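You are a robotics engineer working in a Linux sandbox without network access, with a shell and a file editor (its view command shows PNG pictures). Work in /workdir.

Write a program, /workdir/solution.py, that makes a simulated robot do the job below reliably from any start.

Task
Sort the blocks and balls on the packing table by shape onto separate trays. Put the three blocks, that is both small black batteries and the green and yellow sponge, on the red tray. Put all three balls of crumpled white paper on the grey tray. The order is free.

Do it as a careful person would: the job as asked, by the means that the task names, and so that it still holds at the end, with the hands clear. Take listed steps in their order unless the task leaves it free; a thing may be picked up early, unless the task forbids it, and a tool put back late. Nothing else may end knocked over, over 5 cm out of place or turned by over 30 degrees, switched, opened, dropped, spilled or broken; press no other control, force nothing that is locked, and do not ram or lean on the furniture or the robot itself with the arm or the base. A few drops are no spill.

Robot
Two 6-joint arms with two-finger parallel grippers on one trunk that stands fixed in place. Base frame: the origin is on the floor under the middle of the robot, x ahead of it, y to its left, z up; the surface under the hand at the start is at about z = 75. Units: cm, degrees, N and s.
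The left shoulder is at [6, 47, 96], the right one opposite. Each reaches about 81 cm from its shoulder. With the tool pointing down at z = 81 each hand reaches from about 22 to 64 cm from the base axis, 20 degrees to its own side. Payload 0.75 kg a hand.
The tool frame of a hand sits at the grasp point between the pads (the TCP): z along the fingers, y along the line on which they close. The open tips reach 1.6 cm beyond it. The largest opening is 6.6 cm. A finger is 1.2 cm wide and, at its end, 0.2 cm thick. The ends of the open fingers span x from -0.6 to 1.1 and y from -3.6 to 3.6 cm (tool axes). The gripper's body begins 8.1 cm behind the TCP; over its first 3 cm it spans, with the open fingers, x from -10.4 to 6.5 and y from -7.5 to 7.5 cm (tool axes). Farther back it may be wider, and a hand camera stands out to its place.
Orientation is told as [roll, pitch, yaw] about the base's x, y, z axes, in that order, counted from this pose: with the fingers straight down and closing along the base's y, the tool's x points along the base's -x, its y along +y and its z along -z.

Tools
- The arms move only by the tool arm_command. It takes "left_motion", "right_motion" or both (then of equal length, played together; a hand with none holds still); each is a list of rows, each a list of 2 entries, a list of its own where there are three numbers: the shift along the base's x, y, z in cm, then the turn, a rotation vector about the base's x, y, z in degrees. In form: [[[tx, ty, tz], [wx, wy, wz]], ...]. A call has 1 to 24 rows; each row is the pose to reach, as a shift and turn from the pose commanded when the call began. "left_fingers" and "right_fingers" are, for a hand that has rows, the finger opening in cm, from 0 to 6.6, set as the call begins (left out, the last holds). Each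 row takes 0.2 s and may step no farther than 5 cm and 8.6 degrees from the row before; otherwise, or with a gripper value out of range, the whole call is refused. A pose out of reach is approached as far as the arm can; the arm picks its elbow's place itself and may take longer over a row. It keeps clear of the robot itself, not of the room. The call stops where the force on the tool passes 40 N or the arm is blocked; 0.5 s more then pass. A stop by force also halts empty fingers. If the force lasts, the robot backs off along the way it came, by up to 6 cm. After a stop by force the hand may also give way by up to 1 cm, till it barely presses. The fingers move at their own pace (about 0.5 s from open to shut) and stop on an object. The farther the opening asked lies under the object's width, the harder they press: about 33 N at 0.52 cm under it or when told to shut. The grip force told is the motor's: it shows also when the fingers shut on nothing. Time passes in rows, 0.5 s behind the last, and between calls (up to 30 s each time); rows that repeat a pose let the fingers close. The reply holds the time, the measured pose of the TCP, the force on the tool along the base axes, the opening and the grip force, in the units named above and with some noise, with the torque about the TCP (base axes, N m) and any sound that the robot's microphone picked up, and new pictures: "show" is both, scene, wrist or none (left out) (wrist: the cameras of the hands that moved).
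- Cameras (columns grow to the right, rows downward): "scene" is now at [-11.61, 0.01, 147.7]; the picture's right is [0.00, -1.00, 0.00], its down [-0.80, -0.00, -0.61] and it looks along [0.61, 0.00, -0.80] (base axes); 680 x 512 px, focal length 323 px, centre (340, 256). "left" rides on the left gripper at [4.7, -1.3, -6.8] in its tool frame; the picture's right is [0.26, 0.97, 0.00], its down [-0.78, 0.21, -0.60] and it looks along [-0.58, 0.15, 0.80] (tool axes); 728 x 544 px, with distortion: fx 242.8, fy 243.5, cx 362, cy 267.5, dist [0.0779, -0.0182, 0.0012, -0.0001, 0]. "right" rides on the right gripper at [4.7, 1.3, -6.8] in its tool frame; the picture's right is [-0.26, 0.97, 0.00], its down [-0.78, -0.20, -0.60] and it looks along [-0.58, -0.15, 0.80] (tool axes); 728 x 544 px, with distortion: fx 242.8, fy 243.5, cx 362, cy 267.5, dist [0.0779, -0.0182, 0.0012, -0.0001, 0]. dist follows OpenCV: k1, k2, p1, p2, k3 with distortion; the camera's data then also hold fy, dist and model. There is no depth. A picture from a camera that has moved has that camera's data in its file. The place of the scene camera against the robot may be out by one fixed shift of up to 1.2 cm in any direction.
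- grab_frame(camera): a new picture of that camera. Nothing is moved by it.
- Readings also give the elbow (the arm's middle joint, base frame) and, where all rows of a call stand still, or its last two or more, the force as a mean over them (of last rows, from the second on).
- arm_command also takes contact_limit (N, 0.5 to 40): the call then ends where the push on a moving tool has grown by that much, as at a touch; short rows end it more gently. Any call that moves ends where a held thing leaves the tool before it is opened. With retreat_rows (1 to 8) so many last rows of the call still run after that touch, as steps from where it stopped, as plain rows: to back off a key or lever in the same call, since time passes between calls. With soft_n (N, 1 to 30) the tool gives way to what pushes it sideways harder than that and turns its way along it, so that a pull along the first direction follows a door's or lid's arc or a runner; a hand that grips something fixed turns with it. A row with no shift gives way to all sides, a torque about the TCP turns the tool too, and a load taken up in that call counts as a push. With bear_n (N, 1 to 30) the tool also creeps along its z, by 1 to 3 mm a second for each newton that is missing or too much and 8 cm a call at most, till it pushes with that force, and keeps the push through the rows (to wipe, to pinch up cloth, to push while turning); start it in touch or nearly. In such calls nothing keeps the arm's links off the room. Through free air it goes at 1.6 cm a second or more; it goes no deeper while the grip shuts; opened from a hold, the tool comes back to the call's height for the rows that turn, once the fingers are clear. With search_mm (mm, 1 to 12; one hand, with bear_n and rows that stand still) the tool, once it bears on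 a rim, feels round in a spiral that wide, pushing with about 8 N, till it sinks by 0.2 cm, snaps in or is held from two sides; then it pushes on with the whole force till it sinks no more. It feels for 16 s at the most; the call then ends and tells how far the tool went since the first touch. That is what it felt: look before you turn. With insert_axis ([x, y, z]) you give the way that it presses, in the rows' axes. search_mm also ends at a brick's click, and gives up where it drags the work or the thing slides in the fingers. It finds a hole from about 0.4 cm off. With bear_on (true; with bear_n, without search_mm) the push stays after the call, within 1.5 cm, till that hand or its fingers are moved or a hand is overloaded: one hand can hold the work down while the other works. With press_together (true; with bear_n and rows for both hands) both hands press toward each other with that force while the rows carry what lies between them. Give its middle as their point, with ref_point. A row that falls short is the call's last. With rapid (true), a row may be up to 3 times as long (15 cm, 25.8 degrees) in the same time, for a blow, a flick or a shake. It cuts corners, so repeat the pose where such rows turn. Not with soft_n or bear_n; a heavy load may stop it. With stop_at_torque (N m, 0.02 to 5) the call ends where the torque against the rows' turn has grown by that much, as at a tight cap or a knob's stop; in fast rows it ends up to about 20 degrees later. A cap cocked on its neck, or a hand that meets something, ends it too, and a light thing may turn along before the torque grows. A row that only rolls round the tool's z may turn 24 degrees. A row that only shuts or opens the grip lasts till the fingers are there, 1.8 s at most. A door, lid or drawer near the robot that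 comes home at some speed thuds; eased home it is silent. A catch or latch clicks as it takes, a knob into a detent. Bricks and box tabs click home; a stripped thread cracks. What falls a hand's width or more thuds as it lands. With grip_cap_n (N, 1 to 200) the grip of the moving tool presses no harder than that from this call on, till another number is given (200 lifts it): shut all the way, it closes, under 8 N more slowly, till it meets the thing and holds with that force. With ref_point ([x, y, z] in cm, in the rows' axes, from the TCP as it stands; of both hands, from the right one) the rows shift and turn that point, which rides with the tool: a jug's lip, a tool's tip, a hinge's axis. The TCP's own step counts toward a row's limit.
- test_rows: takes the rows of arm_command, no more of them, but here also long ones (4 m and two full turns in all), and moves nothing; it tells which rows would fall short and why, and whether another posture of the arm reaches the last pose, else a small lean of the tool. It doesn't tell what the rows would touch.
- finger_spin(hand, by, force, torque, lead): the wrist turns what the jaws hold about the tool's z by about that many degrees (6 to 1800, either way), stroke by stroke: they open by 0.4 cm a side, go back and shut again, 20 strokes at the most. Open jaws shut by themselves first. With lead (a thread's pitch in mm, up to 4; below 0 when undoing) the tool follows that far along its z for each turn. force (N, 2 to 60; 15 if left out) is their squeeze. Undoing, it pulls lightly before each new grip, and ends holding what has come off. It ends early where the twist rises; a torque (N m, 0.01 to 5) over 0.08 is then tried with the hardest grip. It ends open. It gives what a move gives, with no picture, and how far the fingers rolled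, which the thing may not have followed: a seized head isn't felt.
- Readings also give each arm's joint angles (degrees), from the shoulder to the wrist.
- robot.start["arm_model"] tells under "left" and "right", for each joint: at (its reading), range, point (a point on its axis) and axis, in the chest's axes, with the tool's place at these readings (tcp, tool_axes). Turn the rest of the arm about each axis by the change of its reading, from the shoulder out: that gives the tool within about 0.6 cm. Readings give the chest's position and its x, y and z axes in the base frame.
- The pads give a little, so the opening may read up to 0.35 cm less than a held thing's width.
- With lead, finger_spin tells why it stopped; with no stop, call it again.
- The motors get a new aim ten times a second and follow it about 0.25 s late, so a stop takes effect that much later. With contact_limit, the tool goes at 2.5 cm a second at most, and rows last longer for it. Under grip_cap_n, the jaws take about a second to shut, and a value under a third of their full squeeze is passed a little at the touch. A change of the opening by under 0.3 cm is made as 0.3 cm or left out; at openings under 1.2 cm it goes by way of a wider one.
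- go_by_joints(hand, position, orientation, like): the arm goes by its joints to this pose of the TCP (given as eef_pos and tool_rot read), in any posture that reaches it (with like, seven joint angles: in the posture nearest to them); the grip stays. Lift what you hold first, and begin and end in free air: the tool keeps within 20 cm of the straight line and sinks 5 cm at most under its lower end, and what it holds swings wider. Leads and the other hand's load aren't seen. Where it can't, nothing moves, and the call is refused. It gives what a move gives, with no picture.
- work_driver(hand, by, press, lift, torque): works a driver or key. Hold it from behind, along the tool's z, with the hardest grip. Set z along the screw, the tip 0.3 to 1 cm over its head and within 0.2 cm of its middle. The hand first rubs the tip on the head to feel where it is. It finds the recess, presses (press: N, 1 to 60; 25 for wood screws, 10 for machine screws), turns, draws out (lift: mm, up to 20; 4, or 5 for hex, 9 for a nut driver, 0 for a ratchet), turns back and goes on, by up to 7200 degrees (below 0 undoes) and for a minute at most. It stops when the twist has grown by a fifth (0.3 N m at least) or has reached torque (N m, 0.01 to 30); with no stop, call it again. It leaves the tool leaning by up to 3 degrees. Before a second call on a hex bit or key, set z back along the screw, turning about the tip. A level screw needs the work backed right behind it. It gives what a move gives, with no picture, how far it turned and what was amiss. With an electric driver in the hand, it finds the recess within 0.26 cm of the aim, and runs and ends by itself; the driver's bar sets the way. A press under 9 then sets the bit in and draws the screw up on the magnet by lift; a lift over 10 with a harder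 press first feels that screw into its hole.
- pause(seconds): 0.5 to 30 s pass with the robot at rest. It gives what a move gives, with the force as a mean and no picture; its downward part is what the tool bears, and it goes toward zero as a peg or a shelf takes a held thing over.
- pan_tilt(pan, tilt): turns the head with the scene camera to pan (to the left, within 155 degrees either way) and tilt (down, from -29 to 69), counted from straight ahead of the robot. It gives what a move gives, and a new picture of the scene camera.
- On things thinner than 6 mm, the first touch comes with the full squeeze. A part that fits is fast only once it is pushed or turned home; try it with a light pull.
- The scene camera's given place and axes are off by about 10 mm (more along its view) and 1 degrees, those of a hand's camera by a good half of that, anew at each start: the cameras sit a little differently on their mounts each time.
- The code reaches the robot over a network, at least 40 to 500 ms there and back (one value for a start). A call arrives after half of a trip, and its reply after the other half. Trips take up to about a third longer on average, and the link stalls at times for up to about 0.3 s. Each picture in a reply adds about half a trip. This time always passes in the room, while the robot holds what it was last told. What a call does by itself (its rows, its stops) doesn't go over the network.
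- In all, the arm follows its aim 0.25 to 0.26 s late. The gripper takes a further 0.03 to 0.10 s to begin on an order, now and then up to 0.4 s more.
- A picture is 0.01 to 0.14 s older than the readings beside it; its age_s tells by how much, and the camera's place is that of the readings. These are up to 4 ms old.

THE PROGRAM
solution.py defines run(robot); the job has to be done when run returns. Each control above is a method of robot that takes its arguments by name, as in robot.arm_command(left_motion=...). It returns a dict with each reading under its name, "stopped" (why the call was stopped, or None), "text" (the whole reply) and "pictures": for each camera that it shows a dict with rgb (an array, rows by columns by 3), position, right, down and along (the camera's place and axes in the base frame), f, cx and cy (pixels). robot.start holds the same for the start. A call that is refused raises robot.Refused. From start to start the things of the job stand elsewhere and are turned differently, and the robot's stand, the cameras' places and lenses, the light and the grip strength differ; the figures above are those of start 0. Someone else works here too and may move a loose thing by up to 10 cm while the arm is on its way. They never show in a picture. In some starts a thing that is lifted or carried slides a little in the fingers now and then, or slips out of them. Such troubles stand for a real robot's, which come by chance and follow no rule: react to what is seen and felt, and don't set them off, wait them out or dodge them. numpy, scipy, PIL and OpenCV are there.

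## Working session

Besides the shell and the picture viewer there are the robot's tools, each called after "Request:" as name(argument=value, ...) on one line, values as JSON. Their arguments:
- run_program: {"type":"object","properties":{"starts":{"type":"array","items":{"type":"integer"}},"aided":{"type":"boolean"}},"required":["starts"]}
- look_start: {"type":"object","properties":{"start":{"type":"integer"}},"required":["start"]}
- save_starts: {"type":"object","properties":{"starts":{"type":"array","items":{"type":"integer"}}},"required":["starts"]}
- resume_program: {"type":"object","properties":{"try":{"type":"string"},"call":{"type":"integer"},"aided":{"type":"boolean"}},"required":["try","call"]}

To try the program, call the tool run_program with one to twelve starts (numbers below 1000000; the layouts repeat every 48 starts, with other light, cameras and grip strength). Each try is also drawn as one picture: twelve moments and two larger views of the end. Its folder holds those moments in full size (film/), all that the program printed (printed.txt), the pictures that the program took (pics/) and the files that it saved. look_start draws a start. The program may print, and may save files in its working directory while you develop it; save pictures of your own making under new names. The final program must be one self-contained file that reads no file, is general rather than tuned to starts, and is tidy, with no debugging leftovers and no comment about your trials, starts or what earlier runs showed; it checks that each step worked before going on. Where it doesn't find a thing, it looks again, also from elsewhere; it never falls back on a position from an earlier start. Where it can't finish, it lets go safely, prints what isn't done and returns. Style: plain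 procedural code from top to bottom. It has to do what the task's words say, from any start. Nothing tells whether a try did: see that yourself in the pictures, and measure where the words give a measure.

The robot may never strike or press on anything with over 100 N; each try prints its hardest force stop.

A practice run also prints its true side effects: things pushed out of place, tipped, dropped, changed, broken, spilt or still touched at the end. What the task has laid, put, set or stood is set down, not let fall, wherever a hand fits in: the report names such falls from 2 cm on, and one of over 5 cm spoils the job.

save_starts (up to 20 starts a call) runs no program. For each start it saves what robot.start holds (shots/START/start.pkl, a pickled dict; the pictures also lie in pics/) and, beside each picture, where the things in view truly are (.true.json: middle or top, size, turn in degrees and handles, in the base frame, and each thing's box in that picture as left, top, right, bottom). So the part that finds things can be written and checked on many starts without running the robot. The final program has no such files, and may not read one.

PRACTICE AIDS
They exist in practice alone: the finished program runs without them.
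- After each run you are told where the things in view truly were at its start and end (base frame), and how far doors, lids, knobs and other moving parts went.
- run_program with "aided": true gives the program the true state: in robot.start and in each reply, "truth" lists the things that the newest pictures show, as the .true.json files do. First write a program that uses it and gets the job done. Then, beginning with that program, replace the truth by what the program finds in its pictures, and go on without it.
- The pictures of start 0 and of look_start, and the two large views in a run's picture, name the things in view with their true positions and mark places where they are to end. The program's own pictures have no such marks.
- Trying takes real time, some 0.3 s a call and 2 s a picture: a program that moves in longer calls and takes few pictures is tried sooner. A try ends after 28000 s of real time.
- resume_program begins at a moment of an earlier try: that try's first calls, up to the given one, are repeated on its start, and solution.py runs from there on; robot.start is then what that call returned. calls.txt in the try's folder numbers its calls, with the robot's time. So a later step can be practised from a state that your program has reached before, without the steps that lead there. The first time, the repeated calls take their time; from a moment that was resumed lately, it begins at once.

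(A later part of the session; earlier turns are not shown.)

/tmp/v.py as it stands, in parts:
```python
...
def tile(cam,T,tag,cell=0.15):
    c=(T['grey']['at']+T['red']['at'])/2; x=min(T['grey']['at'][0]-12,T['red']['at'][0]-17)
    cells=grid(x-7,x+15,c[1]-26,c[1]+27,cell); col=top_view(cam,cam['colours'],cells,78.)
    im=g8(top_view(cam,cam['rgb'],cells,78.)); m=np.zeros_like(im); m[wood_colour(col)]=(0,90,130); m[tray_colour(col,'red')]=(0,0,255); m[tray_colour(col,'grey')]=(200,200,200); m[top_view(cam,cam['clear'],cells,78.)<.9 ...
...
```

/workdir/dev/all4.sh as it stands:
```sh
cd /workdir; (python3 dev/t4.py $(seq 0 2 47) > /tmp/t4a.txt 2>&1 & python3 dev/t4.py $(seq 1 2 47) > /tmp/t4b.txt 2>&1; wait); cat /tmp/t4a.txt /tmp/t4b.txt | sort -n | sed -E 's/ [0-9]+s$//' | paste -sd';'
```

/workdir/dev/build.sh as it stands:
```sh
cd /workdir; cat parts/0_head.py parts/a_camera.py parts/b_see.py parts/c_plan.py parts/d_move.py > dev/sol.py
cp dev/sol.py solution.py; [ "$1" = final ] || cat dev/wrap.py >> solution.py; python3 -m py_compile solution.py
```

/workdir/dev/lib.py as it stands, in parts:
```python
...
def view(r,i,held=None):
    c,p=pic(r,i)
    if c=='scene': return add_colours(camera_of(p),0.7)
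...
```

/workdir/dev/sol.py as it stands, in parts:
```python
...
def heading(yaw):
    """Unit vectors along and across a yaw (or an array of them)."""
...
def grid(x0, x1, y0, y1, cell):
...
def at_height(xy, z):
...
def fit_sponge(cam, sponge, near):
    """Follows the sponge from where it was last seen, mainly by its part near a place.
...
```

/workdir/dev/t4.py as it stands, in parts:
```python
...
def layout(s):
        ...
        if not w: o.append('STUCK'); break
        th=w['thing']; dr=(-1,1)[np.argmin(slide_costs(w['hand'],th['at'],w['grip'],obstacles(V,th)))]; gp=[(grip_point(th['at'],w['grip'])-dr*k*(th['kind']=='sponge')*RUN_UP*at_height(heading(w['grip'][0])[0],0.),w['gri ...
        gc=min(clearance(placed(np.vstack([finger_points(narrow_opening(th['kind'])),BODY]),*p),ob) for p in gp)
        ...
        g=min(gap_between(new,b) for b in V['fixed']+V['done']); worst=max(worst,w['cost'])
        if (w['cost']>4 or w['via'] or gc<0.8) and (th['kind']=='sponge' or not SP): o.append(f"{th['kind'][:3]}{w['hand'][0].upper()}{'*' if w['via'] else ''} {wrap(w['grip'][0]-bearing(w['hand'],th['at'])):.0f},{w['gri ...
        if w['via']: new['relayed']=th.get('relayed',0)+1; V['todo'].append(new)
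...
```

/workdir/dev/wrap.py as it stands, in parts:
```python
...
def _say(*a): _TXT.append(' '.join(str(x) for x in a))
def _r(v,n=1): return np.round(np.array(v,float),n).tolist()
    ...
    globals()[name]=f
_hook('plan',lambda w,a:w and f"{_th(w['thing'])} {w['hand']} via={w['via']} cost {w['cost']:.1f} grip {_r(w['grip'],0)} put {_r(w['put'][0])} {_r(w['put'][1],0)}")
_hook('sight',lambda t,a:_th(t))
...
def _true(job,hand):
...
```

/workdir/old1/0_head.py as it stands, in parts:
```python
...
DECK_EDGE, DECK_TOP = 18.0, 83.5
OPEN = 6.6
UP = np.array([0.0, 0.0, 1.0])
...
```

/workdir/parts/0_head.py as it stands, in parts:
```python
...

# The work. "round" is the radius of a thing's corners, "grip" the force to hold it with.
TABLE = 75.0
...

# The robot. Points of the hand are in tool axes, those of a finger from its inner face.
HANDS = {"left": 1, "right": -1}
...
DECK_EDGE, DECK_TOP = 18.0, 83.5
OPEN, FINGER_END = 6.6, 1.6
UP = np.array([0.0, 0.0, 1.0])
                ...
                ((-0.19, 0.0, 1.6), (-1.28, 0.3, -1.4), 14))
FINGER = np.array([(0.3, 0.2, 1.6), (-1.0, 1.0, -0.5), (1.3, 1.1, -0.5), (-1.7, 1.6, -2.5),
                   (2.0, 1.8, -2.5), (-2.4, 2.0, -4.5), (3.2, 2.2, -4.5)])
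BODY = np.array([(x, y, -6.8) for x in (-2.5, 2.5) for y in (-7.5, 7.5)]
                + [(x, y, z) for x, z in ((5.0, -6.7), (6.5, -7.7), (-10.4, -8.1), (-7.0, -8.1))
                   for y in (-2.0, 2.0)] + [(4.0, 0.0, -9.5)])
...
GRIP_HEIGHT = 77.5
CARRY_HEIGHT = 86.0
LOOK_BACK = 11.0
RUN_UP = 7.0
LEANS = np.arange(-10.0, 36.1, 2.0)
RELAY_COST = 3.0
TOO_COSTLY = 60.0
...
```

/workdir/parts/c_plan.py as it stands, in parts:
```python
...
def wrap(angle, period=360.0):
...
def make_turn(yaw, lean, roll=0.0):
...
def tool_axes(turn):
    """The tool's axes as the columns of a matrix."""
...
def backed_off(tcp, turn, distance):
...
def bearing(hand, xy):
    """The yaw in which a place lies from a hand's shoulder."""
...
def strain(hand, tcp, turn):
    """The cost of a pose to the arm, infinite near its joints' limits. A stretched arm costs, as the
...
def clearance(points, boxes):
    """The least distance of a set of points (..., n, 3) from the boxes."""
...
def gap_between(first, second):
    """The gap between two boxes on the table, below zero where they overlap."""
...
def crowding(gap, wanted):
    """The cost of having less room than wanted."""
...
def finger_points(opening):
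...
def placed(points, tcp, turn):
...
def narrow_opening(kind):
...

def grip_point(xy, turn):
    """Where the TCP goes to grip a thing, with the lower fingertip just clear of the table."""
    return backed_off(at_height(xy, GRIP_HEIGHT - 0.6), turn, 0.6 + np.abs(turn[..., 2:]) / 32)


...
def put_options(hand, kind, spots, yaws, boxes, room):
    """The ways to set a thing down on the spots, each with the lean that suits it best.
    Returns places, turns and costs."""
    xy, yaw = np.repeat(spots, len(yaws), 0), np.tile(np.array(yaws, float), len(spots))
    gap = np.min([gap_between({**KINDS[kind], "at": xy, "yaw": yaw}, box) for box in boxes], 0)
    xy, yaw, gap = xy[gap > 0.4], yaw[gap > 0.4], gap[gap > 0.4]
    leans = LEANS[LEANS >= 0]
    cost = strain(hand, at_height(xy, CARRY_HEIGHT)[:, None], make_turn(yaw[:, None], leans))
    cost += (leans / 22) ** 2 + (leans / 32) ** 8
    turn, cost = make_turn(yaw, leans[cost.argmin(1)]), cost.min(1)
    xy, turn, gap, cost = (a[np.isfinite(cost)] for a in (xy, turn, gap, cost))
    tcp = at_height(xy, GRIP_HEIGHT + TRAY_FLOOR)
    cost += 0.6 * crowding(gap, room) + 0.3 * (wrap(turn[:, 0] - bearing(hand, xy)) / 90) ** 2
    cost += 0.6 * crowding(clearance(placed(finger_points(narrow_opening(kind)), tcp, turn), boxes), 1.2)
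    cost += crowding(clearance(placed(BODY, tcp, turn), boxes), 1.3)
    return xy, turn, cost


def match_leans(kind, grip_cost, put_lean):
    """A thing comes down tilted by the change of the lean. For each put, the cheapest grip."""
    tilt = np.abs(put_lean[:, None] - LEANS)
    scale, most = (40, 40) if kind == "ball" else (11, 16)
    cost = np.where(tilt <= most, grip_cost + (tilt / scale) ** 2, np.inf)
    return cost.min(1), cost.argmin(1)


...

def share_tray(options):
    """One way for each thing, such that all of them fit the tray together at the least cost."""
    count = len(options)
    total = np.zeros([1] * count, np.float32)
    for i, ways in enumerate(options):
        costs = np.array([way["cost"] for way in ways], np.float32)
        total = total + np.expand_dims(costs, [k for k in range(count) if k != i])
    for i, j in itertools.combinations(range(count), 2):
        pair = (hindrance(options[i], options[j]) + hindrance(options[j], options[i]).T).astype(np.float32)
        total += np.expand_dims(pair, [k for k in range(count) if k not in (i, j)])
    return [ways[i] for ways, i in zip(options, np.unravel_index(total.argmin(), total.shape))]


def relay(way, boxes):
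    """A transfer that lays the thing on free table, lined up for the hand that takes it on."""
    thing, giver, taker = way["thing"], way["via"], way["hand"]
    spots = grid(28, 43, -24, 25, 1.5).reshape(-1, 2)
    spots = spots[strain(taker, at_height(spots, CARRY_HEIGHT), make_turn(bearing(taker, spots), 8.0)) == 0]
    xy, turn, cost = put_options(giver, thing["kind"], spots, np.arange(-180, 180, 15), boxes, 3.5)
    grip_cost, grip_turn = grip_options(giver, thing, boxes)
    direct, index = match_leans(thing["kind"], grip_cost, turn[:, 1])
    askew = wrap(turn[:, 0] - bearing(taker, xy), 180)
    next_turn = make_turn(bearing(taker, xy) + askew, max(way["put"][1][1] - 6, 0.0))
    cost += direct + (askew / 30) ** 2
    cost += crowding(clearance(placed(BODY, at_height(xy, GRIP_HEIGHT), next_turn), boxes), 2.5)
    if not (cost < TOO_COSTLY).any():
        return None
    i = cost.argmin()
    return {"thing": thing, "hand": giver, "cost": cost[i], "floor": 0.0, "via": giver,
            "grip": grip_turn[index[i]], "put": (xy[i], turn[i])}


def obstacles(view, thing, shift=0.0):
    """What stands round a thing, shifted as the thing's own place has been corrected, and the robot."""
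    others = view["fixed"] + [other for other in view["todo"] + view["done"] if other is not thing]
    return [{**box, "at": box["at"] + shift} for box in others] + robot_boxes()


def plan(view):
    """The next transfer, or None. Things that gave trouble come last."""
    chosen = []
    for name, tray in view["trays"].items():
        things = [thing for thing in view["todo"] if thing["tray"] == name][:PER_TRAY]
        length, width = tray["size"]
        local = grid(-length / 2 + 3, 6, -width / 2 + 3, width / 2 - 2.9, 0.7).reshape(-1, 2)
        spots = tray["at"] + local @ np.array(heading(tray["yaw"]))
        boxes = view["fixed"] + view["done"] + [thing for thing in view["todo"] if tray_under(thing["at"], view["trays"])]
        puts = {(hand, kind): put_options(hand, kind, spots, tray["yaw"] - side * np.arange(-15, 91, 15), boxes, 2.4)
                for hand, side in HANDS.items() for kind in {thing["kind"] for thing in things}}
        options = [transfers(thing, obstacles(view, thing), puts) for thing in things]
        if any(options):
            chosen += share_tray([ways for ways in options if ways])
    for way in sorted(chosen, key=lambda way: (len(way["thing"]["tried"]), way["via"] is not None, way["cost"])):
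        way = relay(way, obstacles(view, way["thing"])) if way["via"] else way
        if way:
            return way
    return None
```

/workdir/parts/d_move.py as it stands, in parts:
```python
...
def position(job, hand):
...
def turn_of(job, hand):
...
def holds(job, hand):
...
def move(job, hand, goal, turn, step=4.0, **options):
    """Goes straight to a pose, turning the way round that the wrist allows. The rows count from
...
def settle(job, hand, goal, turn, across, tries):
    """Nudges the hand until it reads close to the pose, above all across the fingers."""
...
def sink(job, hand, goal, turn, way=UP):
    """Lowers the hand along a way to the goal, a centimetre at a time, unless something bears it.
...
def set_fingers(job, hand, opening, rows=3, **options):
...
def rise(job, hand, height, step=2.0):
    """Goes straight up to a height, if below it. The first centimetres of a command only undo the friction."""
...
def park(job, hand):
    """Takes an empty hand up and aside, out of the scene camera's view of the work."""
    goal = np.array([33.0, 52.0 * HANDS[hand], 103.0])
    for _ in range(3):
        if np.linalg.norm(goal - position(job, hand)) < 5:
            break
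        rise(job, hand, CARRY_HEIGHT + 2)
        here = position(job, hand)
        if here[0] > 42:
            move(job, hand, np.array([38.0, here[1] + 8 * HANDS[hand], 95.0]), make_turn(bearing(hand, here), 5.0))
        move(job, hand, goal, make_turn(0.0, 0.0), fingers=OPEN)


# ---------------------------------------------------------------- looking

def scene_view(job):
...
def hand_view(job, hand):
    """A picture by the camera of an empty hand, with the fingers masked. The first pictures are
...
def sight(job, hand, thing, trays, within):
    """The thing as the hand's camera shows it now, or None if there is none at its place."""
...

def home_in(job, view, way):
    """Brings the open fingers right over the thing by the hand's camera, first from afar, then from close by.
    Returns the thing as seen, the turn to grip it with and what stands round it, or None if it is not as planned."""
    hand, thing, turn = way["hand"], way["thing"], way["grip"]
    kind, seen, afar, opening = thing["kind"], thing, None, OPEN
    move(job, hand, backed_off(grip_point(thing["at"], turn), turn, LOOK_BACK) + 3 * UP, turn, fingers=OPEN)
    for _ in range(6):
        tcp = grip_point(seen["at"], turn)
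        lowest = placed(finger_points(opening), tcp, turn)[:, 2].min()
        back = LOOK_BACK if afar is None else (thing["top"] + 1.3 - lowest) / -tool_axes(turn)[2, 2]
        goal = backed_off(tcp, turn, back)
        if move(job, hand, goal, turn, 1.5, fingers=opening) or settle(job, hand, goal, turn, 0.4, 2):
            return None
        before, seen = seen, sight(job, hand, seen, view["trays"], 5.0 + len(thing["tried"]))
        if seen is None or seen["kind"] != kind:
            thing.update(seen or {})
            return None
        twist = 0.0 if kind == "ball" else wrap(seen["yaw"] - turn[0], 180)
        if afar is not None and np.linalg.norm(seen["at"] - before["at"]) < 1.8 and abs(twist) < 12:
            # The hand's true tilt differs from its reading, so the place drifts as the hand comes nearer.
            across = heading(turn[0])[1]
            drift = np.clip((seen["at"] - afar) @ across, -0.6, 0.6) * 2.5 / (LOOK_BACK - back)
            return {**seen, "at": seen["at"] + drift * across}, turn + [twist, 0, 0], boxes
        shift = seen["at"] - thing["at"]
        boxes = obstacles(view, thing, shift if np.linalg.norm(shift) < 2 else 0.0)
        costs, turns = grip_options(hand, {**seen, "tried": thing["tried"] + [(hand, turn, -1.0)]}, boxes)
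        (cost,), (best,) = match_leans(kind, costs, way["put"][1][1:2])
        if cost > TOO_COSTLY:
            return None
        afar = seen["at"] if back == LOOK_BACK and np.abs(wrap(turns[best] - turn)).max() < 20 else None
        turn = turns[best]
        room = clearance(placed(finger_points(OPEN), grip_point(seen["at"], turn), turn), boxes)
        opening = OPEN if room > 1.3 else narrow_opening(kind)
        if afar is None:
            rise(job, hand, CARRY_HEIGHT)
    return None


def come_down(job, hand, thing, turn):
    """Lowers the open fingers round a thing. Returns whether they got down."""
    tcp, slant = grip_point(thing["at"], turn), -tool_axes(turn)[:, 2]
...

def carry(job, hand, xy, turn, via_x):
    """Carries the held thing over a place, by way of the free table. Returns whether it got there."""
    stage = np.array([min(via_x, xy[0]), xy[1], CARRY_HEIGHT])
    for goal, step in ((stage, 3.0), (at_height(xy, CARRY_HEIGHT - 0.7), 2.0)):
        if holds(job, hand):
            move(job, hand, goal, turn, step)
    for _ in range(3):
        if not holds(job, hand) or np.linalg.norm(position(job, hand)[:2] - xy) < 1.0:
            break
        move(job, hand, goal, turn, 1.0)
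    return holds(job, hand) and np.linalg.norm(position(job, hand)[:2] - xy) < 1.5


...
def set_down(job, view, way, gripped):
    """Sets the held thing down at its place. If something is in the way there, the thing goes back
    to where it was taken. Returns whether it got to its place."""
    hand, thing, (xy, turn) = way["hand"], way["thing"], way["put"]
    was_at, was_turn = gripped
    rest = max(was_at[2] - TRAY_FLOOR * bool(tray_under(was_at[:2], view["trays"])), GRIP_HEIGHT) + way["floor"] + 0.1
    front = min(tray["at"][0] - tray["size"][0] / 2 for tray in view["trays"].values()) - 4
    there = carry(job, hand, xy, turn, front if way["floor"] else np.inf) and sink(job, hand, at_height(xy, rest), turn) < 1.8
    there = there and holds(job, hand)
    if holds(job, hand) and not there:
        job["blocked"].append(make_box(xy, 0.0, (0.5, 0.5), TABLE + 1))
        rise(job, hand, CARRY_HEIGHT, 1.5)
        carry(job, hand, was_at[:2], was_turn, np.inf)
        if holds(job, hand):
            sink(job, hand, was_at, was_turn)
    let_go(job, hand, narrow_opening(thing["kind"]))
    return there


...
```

```bash
cd /workdir && python3 - <<'E'
def sub(f,a,b):
    s=open(f).read(); assert s.count(a)==1,(f,a,s.count(a)); open(f,'w').write(s.replace(a,b))
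def cut(f,a,b,new):
    s=open(f).read(); i=s.index(a); j=s.index(b,i) if b else len(s); open(f,'w').write(s[:i]+new+s[j:])
H='parts/0_head.py'; C='parts/c_plan.py'; D='parts/d_move.py'
cut(H,'# The work.','# The robot.','''# The work. "round" is the radius of a thing's corners, "force" the grip to hold it with,
# and "offsets" how far short of its middle the hand may hold it.
TABLE = 75.0
TRAYS = {"red": {"size": (34.0, 22.0), "top": 80.0, "round": 0.0},
         "grey": {"size": (24.0, 20.0), "top": 78.0, "round": 0.0}}
TRAY_FLOOR = 0.35
PER_TRAY = 3
KINDS = {"sponge": {"size": (9.0, 6.0), "top": 78.2, "round": 0.5, "tray": "red", "force": 8, "offsets": (2.4, -2.4)},
         "battery": {"size": (7.0, 4.0), "top": 78.0, "round": 0.0, "tray": "red", "force": 20, "offsets": (0,)},
         "long ball": {"size": (9.0, 5.0), "top": 79.0, "round": 2.3, "tray": "grey", "force": 10, "offsets": (0,)},
         "ball": {"size": (5.5, 5.2), "top": 79.5, "round": 2.5, "tray": "grey", "force": 10, "offsets": (0,)}}

''')
sub(H,'OPEN, FINGER_END = 6.6, 1.6','OPEN = 6.6')
cut(H,'FINGER = np','BODY =','''FINGER = np.vstack([np.linspace(*ends, 4) for ends in (((-0.4, 0.2, 1.6), (-1.0, 1.0, -0.5)), ((-1.2, 1.2, -1.2), (-2.4, 2.0, -4.5)),
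                                                       ((0.9, 0.2, 1.6), (1.3, 1.1, -0.5)), ((1.6, 1.4, -1.3), (2.9, 2.1, -4.0)))])
''')
sub(H,'RUN_UP = 7.0','RUN_UP = 8.0')
cut(C,'def grip_point','def match_leans','''def short_of(xy, yaw, offset):
    return xy - offset * heading(yaw)[0]


def grip_point(xy, turn, offset):
    """Where the TCP goes to grip a thing, with the lower fingertip just clear of the table."""
    pads = at_height(short_of(xy, turn[..., 0], offset), GRIP_HEIGHT - 0.6)
    return backed_off(pads, turn, 0.6 + np.abs(turn[..., 2:]) / 32)


def grip_cost(hand, offset, kind, xy, turn, boxes):
    """The cost of getting the fingers round a thing and lifting it. With an offset, they slide in from its end."""
    tcp = grip_point(xy, turn, offset)
    path = [backed_off(tcp, turn, back) for back in (0, LOOK_BACK / 3, LOOK_BACK)]
    if offset:
        path += [grip_point(xy, turn, np.sign(offset) * share * RUN_UP) for share in (0.65, 1)]
    fingers, body = (np.min([clearance(placed(points, place, turn), boxes) for place in path], 0)
                     for points in (finger_points(narrow_opening(kind)), BODY))
    path.append(at_height(tcp[..., :2], CARRY_HEIGHT))
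    return crowding(fingers, 1.1) + crowding(body, 1.5) + np.max([strain(hand, place, turn) for place in path], 0)


def grip_options(hand, offset, thing, boxes):
    """For each lean, the best turn to grip a thing with and its cost. A roll lifts a finger
    clear of what stands beside the thing. A way that failed there before costs more."""
    kind = thing["kind"]
    yaws = thing["yaw"] + np.arange(0, 360, 15 if kind == "ball" else 180)
    rolls = (0,) if kind == "sponge" else (-20, -10, 0, 10, 20)
    turn = make_turn(*np.meshgrid(yaws, LEANS, rolls)).reshape(len(LEANS), -1, 3)
    yaw, lean, roll = np.moveaxis(turn, -1, 0)
    cost = (lean / 22) ** 2 + (roll / 11) ** 2 + 0.6 * (wrap(yaw - bearing(hand, thing["at"])) / 120) ** 2
    cost += 0.15 * np.sin(np.radians(yaw - thing["yaw"])) ** 2
    cost += (offset < 0) * (1.5 + (np.maximum(lean, 0) / 8) ** 2)
    for tried_hand, tried_turn, extra in thing["tried"]:
        cost += (tried_hand == hand) * extra * np.exp(-((wrap(turn - tried_turn) / [40, 20, 10]) ** 2).sum(-1))
    cost += grip_cost(hand, offset, kind, thing["at"], turn, boxes)
    return cost.min(1), turn[np.arange(len(LEANS)), cost.argmin(1)]


def put_options(hand, offset, kind, spots, yaws, boxes, room):
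    """The ways to set a thing down on the spots, each with the lean that suits it best.
    Returns places, turns and costs."""
    xy, yaw = np.repeat(spots, len(yaws), 0), np.tile(np.array(yaws, float), len(spots))
    gap = np.min([gap_between({**KINDS[kind], "at": xy, "yaw": yaw}, box) for box in boxes], 0)
    xy, yaw, gap = xy[gap > 0.4], yaw[gap > 0.4], gap[gap > 0.4]
    leans = LEANS[LEANS >= 0]
    cost = strain(hand, at_height(short_of(xy, yaw, offset), CARRY_HEIGHT)[:, None], make_turn(yaw[:, None], leans))
    cost += (leans / 22) ** 2 + (leans / 32) ** 8
    turn, cost = make_turn(yaw, leans[cost.argmin(1)]), cost.min(1)
    xy, turn, gap, cost = (a[np.isfinite(cost)] for a in (xy, turn, gap, cost))
    tcp = at_height(short_of(xy, turn[:, 0], offset), GRIP_HEIGHT + TRAY_FLOOR)
    cost += 0.6 * crowding(gap, room) + 0.3 * (wrap(turn[:, 0] - bearing(hand, xy)) / 90) ** 2
    cost += 0.6 * crowding(clearance(placed(finger_points(narrow_opening(kind)), tcp, turn), boxes), 1.4)
    cost += crowding(clearance(placed(BODY, tcp, turn), boxes), 1.3)
    return xy, turn, cost


''')
cut(C,'def match_leans','def share_tray','''def match_leans(kind, costs, put_lean):
    """A thing comes down tilted by the change of the lean. For each put, the cheapest grip."""
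    tilt = np.abs(put_lean[:, None] - LEANS)
    scale, most = (40, 40) if kind == "ball" else (11, 16)
    cost = np.where(tilt <= most, costs + (tilt / scale) ** 2, np.inf)
    return cost.min(1), cost.argmin(1)


def transfers(thing, boxes, puts):
    """The cheapest ways for a thing into its tray, about one for each spot. Where "via" is set,
    the thing has to be laid out first, by that hand and with that offset."""
    kind = thing["kind"]
    grips = {grasp: grip_options(*grasp, thing, boxes) for grasp in itertools.product(HANDS, thing["offsets"])}
    via = min(grips, key=lambda grasp: grips[grasp][0].min())
    best = {}
    for (hand, offset), (costs, turns) in grips.items():
        xy, turn, cost = puts[hand, offset, kind]
        direct, index = match_leans(kind, costs, turn[:, 1])
        relayed = match_leans(kind, (LEANS / 22) ** 2, turn[:, 1])[0] + grips[via][0].min()
        relayed += RELAY_COST * (1 + 3 * thing["relayed"] + 3 * (offset < 0) + (kind == "sponge"))
        total = cost + np.minimum(direct, relayed)
        for i in np.argsort(total)[:np.sum(total < TOO_COSTLY)]:
            best.setdefault((hand, offset, *np.round(xy[i] / 1.4), round(turn[i, 0] / 30)),
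                            {"thing": thing, "hand": hand, "offset": offset, "cost": total[i], "floor": TRAY_FLOOR,
                             "via": via if relayed[i] < direct[i] else None,
                             "grip": turns[index[i]], "put": (xy[i], turn[i])})
    return sorted(best.values(), key=lambda way: way["cost"])[:260]


def hindrance(first, second):
    """For each pair of ways, the cost of how near the first's thing and fingers come to the second's thing."""
    (xy, turn), (other_xy, other_turn) = (map(np.array, zip(*(way["put"] for way in ways))) for ways in (first, second))
    kind, other = first[0]["thing"]["kind"], second[0]["thing"]
    gap = gap_between({**KINDS[kind], "at": xy[:, None], "yaw": turn[:, :1]}, {**other, "at": other_xy, "yaw": other_turn[:, 0]})
    tcp = at_height(short_of(xy, turn[:, 0], np.array([[way["offset"]] for way in first])), GRIP_HEIGHT)
    fingers = placed(finger_points(narrow_opening(kind)), tcp, turn)
    room = clearance(fingers[:, None], [{**other, "at": other_xy[:, None], "yaw": other_turn[:, :1]}])
    return 0.3 * crowding(gap, 2.0) + 0.3 * crowding(room, 1.2) + TOO_COSTLY * (gap < 0.4)


''')
cut(C,'def relay','def obstacles','''def relay(way, boxes):
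    """A transfer that lays the thing on free table, lined up for the hand that takes it on."""
    thing, (giver, offset), taker = way["thing"], way["via"], way["hand"]
    spots = grid(28, 43, -24, 25, 1.5).reshape(-1, 2)
    xy, turn, cost = put_options(giver, offset, thing["kind"], spots, np.arange(-180, 180, 15), boxes, 3.5)
    costs, turns = grip_options(giver, offset, thing, boxes)
    direct, index = match_leans(thing["kind"], costs, turn[:, 1])
    askew = wrap(turn[:, 0] - bearing(taker, xy), 180)
    next_turn = make_turn(bearing(taker, xy) + askew, max(way["put"][1][1] - 4, 0.0))
    cost += direct + (askew / 30) ** 2
    cost += sum(grip_cost(taker, way["offset"], thing["kind"], xy + [shift, 0], next_turn, boxes) for shift in (-1, 1))
    if not (cost < TOO_COSTLY).any():
        return None
    i = cost.argmin()
    return {"thing": thing, "hand": giver, "offset": offset, "cost": cost[i], "floor": 0.0, "via": way["via"],
            "grip": turns[index[i]], "put": (xy[i], turn[i])}


''')
sub(C,'''        puts = {(hand, kind): put_options(hand, kind, spots, tray["yaw"] - side * np.arange(-15, 91, 15), boxes, 2.4)
                for hand, side in HANDS.items() for kind in {thing["kind"] for thing in things}}
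''','''        yaws = {hand: tray["yaw"] - side * np.arange(-15, 91, 15) for hand, side in HANDS.items()}
        puts = {(hand, offset, kind): put_options(hand, offset, kind, spots, yaws[hand], boxes, 2.4) for hand in HANDS
                for kind in {thing["kind"] for thing in things} for offset in KINDS[kind]["offsets"]}
''')
cut(D,'def home_in(','def carry(','''def home_in(job, view, way):
    """Brings the open fingers right over the thing by the hand's camera, first from afar, then from close by.
    Returns the thing as seen and the turn to grip it with, or None if it is not as planned."""
    hand, offset, thing, turn = way["hand"], way["offset"], way["thing"], way["grip"]
    kind, seen, afar, opening = thing["kind"], thing, None, OPEN
    move(job, hand, backed_off(grip_point(thing["at"], turn, offset), turn, LOOK_BACK) + 3 * UP, turn, fingers=OPEN)
    for _ in range(6):
        tcp = grip_point(seen["at"], turn, offset)
        lowest = placed(finger_points(opening), tcp, turn)[:, 2].min()
        back = LOOK_BACK if afar is None else (thing["top"] + 1.3 - lowest) / -tool_axes(turn)[2, 2]
        goal = backed_off(tcp, turn, back)
        if move(job, hand, goal, turn, 1.5, fingers=opening) or settle(job, hand, goal, turn, 0.4, 2):
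            return None
        before, seen = seen, sight(job, hand, seen, view["trays"], 5.0 + len(thing["tried"]))
        if seen is None or seen["kind"] != kind:
            thing.update(seen or {})
            return None
        twist = 0.0 if kind == "ball" else wrap(seen["yaw"] - turn[0], 180)
        if afar is not None and np.linalg.norm(seen["at"] - before["at"]) < 1.8 and abs(twist) < 12:
            # The hand's true tilt differs from its reading, so the place drifts as the hand comes nearer.
            across = heading(turn[0])[1]
            drift = np.clip((seen["at"] - afar) @ across, -0.6, 0.6) * 2.5 / (LOOK_BACK - back)
            return {**seen, "at": seen["at"] + drift * across}, turn + [twist, 0, 0]
        shift = seen["at"] - thing["at"]
        boxes = obstacles(view, thing, shift if np.linalg.norm(shift) < 2 else 0.0)
        costs, turns = grip_options(hand, offset, {**seen, "tried": thing["tried"] + [(hand, turn, -1.0)]}, boxes)
        (cost,), (best,) = match_leans(kind, costs, way["put"][1][1:2])
        if cost > TOO_COSTLY:
            return None
        afar = seen["at"] if back == LOOK_BACK and np.abs(wrap(turns[best] - turn)).max() < 20 else None
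        turn = turns[best]
        room = clearance(placed(finger_points(OPEN), grip_point(seen["at"], turn, offset), turn), boxes)
        opening = OPEN if room > 1.3 else narrow_opening(kind)
        if afar is None:
            rise(job, hand, CARRY_HEIGHT)
    return None


def come_down(job, hand, thing, turn):
    """Lowers the open fingers round a thing. Returns the thing if they got down."""
    tcp, slant = grip_point(thing["at"], turn, 0), -tool_axes(turn)[:, 2]
    settle(job, hand, tcp + slant * (position(job, hand)[2] - 0.3 - tcp[2]) / slant[2], turn, 0.25, 4)
    return thing if sink(job, hand, tcp, turn, slant) < 0.9 else None


def slide_in(job, hand, sponge, turn, offset):
    """The sponge barely fits between the fingers and flips if one comes down on its edge, so they go down at its
    end and slide along its sides, a step for each picture. If a finger bumps it, they back off and aim a little
    to that finger's side. Returns the sponge as last seen if they got round it."""
    way = np.sign(offset)
    entry = grip_point(sponge["at"], turn, way * RUN_UP)
    if move(job, hand, at_height(entry[:2], position(job, hand)[2]), turn, 1.5) or sink(job, hand, entry, turn) > 0.9:
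        return None
    first, aim, going = sponge, 0.0, False
    for _ in range(30):
        before, sponge = sponge, fit_sponge(hand_view(job, hand), sponge, position(job, hand)[:2])
        turned = wrap(sponge["yaw"] - before["yaw"], 180)
        turn = turn + [wrap(sponge["yaw"] - turn[0], 180), 0, 0]
        inward, left = (way * at_height(axis, 0.0) for axis in heading(turn[0]))
        middle = grip_point(sponge["at"], turn, 0)
        ahead, aside = np.array([inward, left]) @ (middle - position(job, hand))
        _say("SLIDE", way, _r([ahead, aside + aim, wrap(turn[0] - turn_of(job, hand)[0]), aim, (sponge["at"] - before["at"]) @ inward[:2]], 2), _r([sponge["covered"], sponge["clash"]]), _true(job, hand))
        bumped = going and ahead < 5.8 and (sponge["at"] - before["at"]) @ inward[:2] > 0.4
        if sponge["clash"] > 0.25 * sponge["covered"] or abs(turned) > 20:
            break
        if ahead < (3.4 if bumped else abs(offset) + 0.3):
            return sponge
        if np.linalg.norm(sponge["at"] - first["at"]) > 3.5:
            break
        aim -= 0.12 * bumped * np.sign(turned)
        going = not bumped and not (4.6 < ahead < 5.9 and abs(aside + aim) > 0.22)
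        goal = middle + aim * left - (max(ahead - 0.9, abs(offset) - 0.2) if going else RUN_UP - 0.5) * inward
        if move(job, hand, goal, turn, 0.6) or not going and settle(job, hand, goal, turn, 0.3, 2):
            break
    move(job, hand, position(job, hand) - 3 * inward, turn_of(job, hand), 0.6)
    return None


def take(job, view, way):
    """Gets the fingers round the thing, grips and lifts it. Returns the pose it was gripped in, or None."""
    hand, found = way["hand"], home_in(job, view, way)
    if not found:
        return None
    way["grip"] = found[1]
    seen = slide_in(job, hand, *found, way["offset"]) if way["offset"] else come_down(job, hand, *found)
    if not seen:
        return None
    set_fingers(job, hand, 0.0, 6, grip_cap_n=seen["force"])
    gripped = position(job, hand), turn_of(job, hand)
    if way["offset"]:
        way["offset"] = (seen["at"] - gripped[0][:2]) @ heading(gripped[1][0])[0]
    if holds(job, hand):
        rise(job, hand, CARRY_HEIGHT, 1.5)
    return gripped if holds(job, hand) else None


''')
sub(D,'''    was_at, was_turn = gripped
''','''    xy, (was_at, was_turn) = short_of(xy, turn[0], way["offset"]), gripped
''')
sub(D,'''        move(job, hand, goal, make_turn(0.0, 0.0), fingers=OPEN)
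''','''        move(job, hand, goal, make_turn(0.0, 0.0), fingers=OPEN)
    if abs(job["reply"][hand + "_joint angles"][4]) > 90:
        job["reply"] = job["robot"].go_by_joints(hand=hand, position=goal.tolist(), orientation=[0, 0, 0],
                                                 like=job["robot"].start[hand + "_joint angles"])
''')
sub(D,'''out of the scene camera's view of the work."""''','''out of the scene camera's view of the work. A wrist that has
    flipped over on the way is turned back."""''')
s=open('dev/t4.py').read(); i=s.index('dr=(-1,1)'); j=s.index('; ob=obstacles')
s=s[:i]+"gp=[(grip_point(th['at'],w['grip'],o),w['grip']) for o in (w['offset'],np.sign(w['offset'])*RUN_UP)]"+s[j:]
s=s.replace("{'*' if w['via'] else ''}","{'*' if w['via'] else ''}{'b' if w['offset']<0 else ''}").replace("if (w['cost']>4 or","if (w['offset']<0 or w['cost']>4 or")
open('dev/t4.py','w').write(s)
sub('dev/wrap.py',"via={w['via']}","via={w['via']} o{w['offset']}")
E
time sh dev/all4.sh
```

```text
0 batL 82,22,0>28 c6 f3.6 g1.9 | batR -34,22,0>28 c6 f2.9 g1.9 | spoR 118,28,0>36 c20 f3.0 g0.6;1 spoRb 38,0,0>0 c2 f2.5 g2.5 | lonL -58,24,0>30 c5 f5.3 g2.0;2 ;3 lonL -107,24,0>30 c5 f5.4 g2.0;4 lonL 115,10,-10>14 c3 f0.7 g2.3 | batL -53,22,0>28 c5 f1.7 g1.9 | batR 52,22,0>28 c6 f4.4 g1.9 | spoR -77,28,0>36 c20 f7.4 g0.6;5 batR 50,22,0>28 c4 f3.1 g2.4 | spoR -51,22,0>32 c6 f1.3 g2.2;6 ;7 lonL 17,20,0>28 c5 f6.8 g2.0;8 ;9 batR -73,16,20>20 c20 f-0.2 g2.4;10 batL 88,22,0>28 c6 f2.1 g1.9 | batR 66,22,0>28 c6 f5.1 g1.9 | spoR 24,28,0>36 c19 f2.4 g0.6;11 batL* 75,0,0>0 c0 f7.4 g10.0;12 spoRb 10,0,0>2 c2 f3.7 g2.3;13 batR -22,30,10>26 c6 f1.3 g2.1;14 ;15 balL 16,8,0>32 c4 f4.5 g2.5 | lonL -35,22,0>28 c5 f9.3 g2.3 | spoR 83,26,0>32 c7 f5.6 g2.5;16 batL* 12,0,0>0 c0 f1.7 g10.0;17 spoRb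 -23,4,0>10 c2 f2.9 g2.3 | batR -6,-10,10>0 c3 f0.6 g2.1 | lonL -61,24,0>30 c5 f6.9 g2.0;18 ;19 spoR 14,10,0>24 c5 f1.7 g2.2;20 batR 134,20,0>26 c4 f2.7 g2.1;21 batL -92,24,0>30 c6 f6.7 g2.1;22 batL* -86,0,0>0 c0 f3.8 g10.0;23 ;24 lonL -42,24,0>30 c5 f1.8 g2.0;25 batL -16,18,0>28 c5 f3.7 g1.9 | batR -65,22,0>28 c6 f2.5 g1.9 | spoR 75,28,0>36 c20 f6.9 g0.6;26 batR 20,22,10>26 c6 f1.0 g2.1;27 spoR -8,10,0>24 c4 f6.6 g1.9 | balL 18,10,0>32 c4 f3.0 g2.5 | lonL -36,22,0>28 c5 f7.5 g2.3 | batR 19,28,-10>26 c6 f0.7 g2.8;28 spoRb -11,0,0>0 c2 f3.9 g2.3 | lonL -13,16,-20>28 c9 f0.8 g2.0;29 ;30 batR 75,22,0>28 c6 f7.2 g1.9 | batL -10,24,0>30 c8 f2.6 g1.8 | spoR* 15,0,0>0 c0 f4.9 g13.0 | spoL -8,28,0>36 c13 f3.7 g1.4;31 ;32 ;33 spoRb 3,0,0>0 c2 f4.6 g2.8 | batR 42,20,20>18 c5 f1.0 g2.6;34 lonL 78,24,0>30 c5 f1.7 g2.0;35 spoRb -13,2,0>6 c2 f0.8 g2.3 | lonL -7,0,-20>4 c4 f1.0 g2.1 | batL* 41,0,0>0 c0 f3.4 g10.0;36 lonL 29,24,0>30 c5 f7.7 g2.0;37 lonL -72,24,0>30 c5 f3.7 g2.0;38 balL -25,8,0>32 c4 f5.9 g2.5 | batR 17,22,0>30 c5 f8.0 g2.5 | lonL -44,22,0>28 c5 f1.8 g2.3 | spoR 114,28,0>34 c10 f8.9 g2.3;39 balL 3,16,0>32 c4 f5.3 g2.5 | lonL 22,22,0>28 c5 f9.2 g2.3 | spoR*b -13,0,0>2 c2 f5.8 g7.0 | spoR 20,24,0>30 c4 f6.3 g2.3;40 batL* -38,6,-10>6 c1 f0.9 g5.9;41 lonL -42,24,0>30 c5 f5.8 g2.0;42 lonL -54,24,0>30 c5 f3.2 g2.0;43 ;44 spoR 81,22,0>28 c5 f6.4 g2.0 | lonL -34,22,0>28 c5 f2.3 g2.3 | balL 3,30,0>32 c6 f3.7 g2.5;45 spoR -36,22,0>28 c5 f1.6 g2.7 | batL* 3,0,0>0 c0 f4.8 g11.4;46 balL 2,12,0>32 c4 f3.2 g2.5 | lonL 40,22,0>28 c5 f10.0 g2.3;47 balL 23,8,0>32 c4 f3.5 g2.5 | spoR 33,24,0>30 c4 f4.7 g2.3 | lonL 34,22,0>28 c5 f10.0 g2.3
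real	5m3.832s
user	9m7.413s
sys	0m39.811s
```

```bash
cd /workdir && cat > /tmp/q.py <<'E'
import sys; sys.argv=['x']; __name__='m'
exec(open('/workdir/dev/t4.py').read())
_st=share_tray
def share_tray(options):
    o=_st(options)
    if options[0][0]['thing']['tray']=='red':
        print([(len(w),round(w[-1]['cost'],1)) for w in options]); [print('   ',w['thing']['kind'],w['hand'],w['offset'],w['via'],round(w['cost'],1),w['put'][0].round(1),w['put'][1]) for w in o]
    return o
for s in (0,30):
    V=layout(s); print(V['trays']['red']['at']); t=time.time(); plan(V); print(time.time()-t)
E
python3 /tmp/q.py
```

```text
[65.  0.]
[(260, np.float64(23.4)), (260, np.float64(23.6)), (260, np.float64(22.8))]
    battery right 0 None 6.1 [53.8 -5.2] [ 0. 28.  0.]
    battery left 0 None 5.6 [53.8  4.6] [ 0. 28.  0.]
    sponge right 2.4 None 11.2 [61.5 -0.3] [30. 36.  0.]
3.9876620769500732
[65.  0.]
[(260, np.float64(22.0)), (260, np.float64(23.4)), (260, np.float64(23.8))]
    battery right 0 None 6.3 [53.8 -5.2] [ 0. 28.  0.]
    battery left 0 None 7.7 [53.8  5.3] [-90.  30.   0.]
    sponge left 2.4 ('right', 2.4) 16.4 [61.5  0.4] [-30.  36.   0.]
3.92997145652771
```

```bash
cd /workdir && python3 - <<'E'
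def sub(f,a,b):
    s=open(f).read(); assert s.count(a)==1,(f,a,s.count(a)); open(f,'w').write(s.replace(a,b))
def cut(f,a,b,new):
    s=open(f).read(); i=s.index(a); j=s.index(b,i) if b else len(s); open(f,'w').write(s[:i]+new+s[j:])
H='parts/0_head.py'; C='parts/c_plan.py'; D='parts/d_move.py'
sub(C,'tcp, turn), boxes), 1.4)','tcp, turn), boxes), 1.2)')
sub(C,'''"""For each pair of ways, the cost of how near the first's thing and fingers come to the second's thing."""''','''"""For each pair of ways, the cost of how near the first's thing and fingers come to the second's, if that is there."""''')
sub(C,'return 0.3 * crowding(gap, 2.0) + 0.3 * crowding(room, 1.2) + TOO_COSTLY * (gap < 0.4)','return 0.6 * crowding(gap, 2.2) + 0.6 * crowding(room, 1.2) + TOO_COSTLY * (gap < 0.4)')
cut(C,'def share_tray','def relay','''def share_tray(options):
    """One way for each thing, such that all of them fit the tray together at the least cost.
    A way's "delay" grows with the trouble that taking it first would make."""
    count = len(options)
    total = np.zeros([1] * count, np.float32)
    for i, ways in enumerate(options):
        costs = np.array([way["cost"] for way in ways], np.float32)
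        total = total + np.expand_dims(costs, [k for k in range(count) if k != i])
    for i, j in itertools.combinations(range(count), 2):
        pair = np.minimum(hindrance(options[i], options[j]), hindrance(options[j], options[i]).T).astype(np.float32)
        total += np.expand_dims(pair, [k for k in range(count) if k not in (i, j)])
    chosen = [ways[i] for ways, i in zip(options, np.unravel_index(total.argmin(), total.shape))]
    for way, other in itertools.permutations(chosen, 2):
        way["delay"] += (hindrance([other], [way]) - hindrance([way], [other])).item()
    return chosen


''')
sub(C,'''"cost": total[i], "floor": TRAY_FLOOR,
                             "via": via if relayed[i] < direct[i] else None,''','''"cost": total[i], "floor": TRAY_FLOOR,
                             "via": via if relayed[i] < direct[i] else None, "delay": total[i] - cost[i],''')
sub(C,'''way["via"] is not None, way["cost"])''','''way["delay"])''')
sub(H,'36.1','40.1')
sub(C,'(leans / 32) ** 8','(leans / 34) ** 8')
E
python3 /tmp/q.py; python3 dev/t4.py 0 30 38 &  python3 dev/t4.py 4 10 15; wait
```

```text
[65.  0.]
[(260, np.float64(20.0)), (260, np.float64(20.3)), (260, np.float64(20.4))]
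    battery right 0 None 5.3 [53.8 -5.2] [ 0. 28.  0.]
    battery left 0 None 5.3 [53.8  4.6] [ 0. 30.  0.]
    sponge right 2.4 None 13.5 [62.9 -0.3] [30. 40.  0.]
4.464702606201172
[65.  0.]
[(260, np.float64(18.7)), (260, np.float64(20.2)), (260, np.float64(22.3))]
    battery left 0 None 12.2 [61.5  2.5] [-30.  40.   0.]
    battery left 0 None 6.7 [53.8  5.3] [-90.  30.   0.]
    sponge right 2.4 None 6.0 [55.9 -4.5] [ 0. 30.  0.]
4.986340284347534
4 lonL 115,10,-10>14 c3 f0.7 g2.3 | batR 52,22,0>28 c5 f4.4 g1.9 | batL -53,24,0>30 c5 f1.7 g1.9 | spoR -77,32,0>40 c14 f7.1 g1.8 14s
0 batR -34,22,0>28 c5 f2.9 g1.9 | batL 82,24,0>30 c5 f3.6 g1.9 | spoR 118,32,0>40 c15 f2.8 g1.8 14s
10 batR 66,22,0>28 c5 f5.1 g1.9 | batL 88,24,0>30 c5 f2.2 g1.9 | spoR 24,32,0>40 c14 f2.6 g1.8 14s
30 batL -10,24,0>30 c7 f2.6 g1.8 | batL 16,32,0>40 c13 f4.8 g1.7 | spoR 15,14,0>30 c6 f6.5 g2.2 14s
15 spoR 83,26,0>32 c5 f5.6 g4.5 13s
38 spoR 114,28,0>34 c9 f8.9 g1.6 | batR 17,22,0>30 c4 f10.0 g2.5 14s
```

```bash
cd /workdir && sh dev/build.sh
```

```text
(no output)
```

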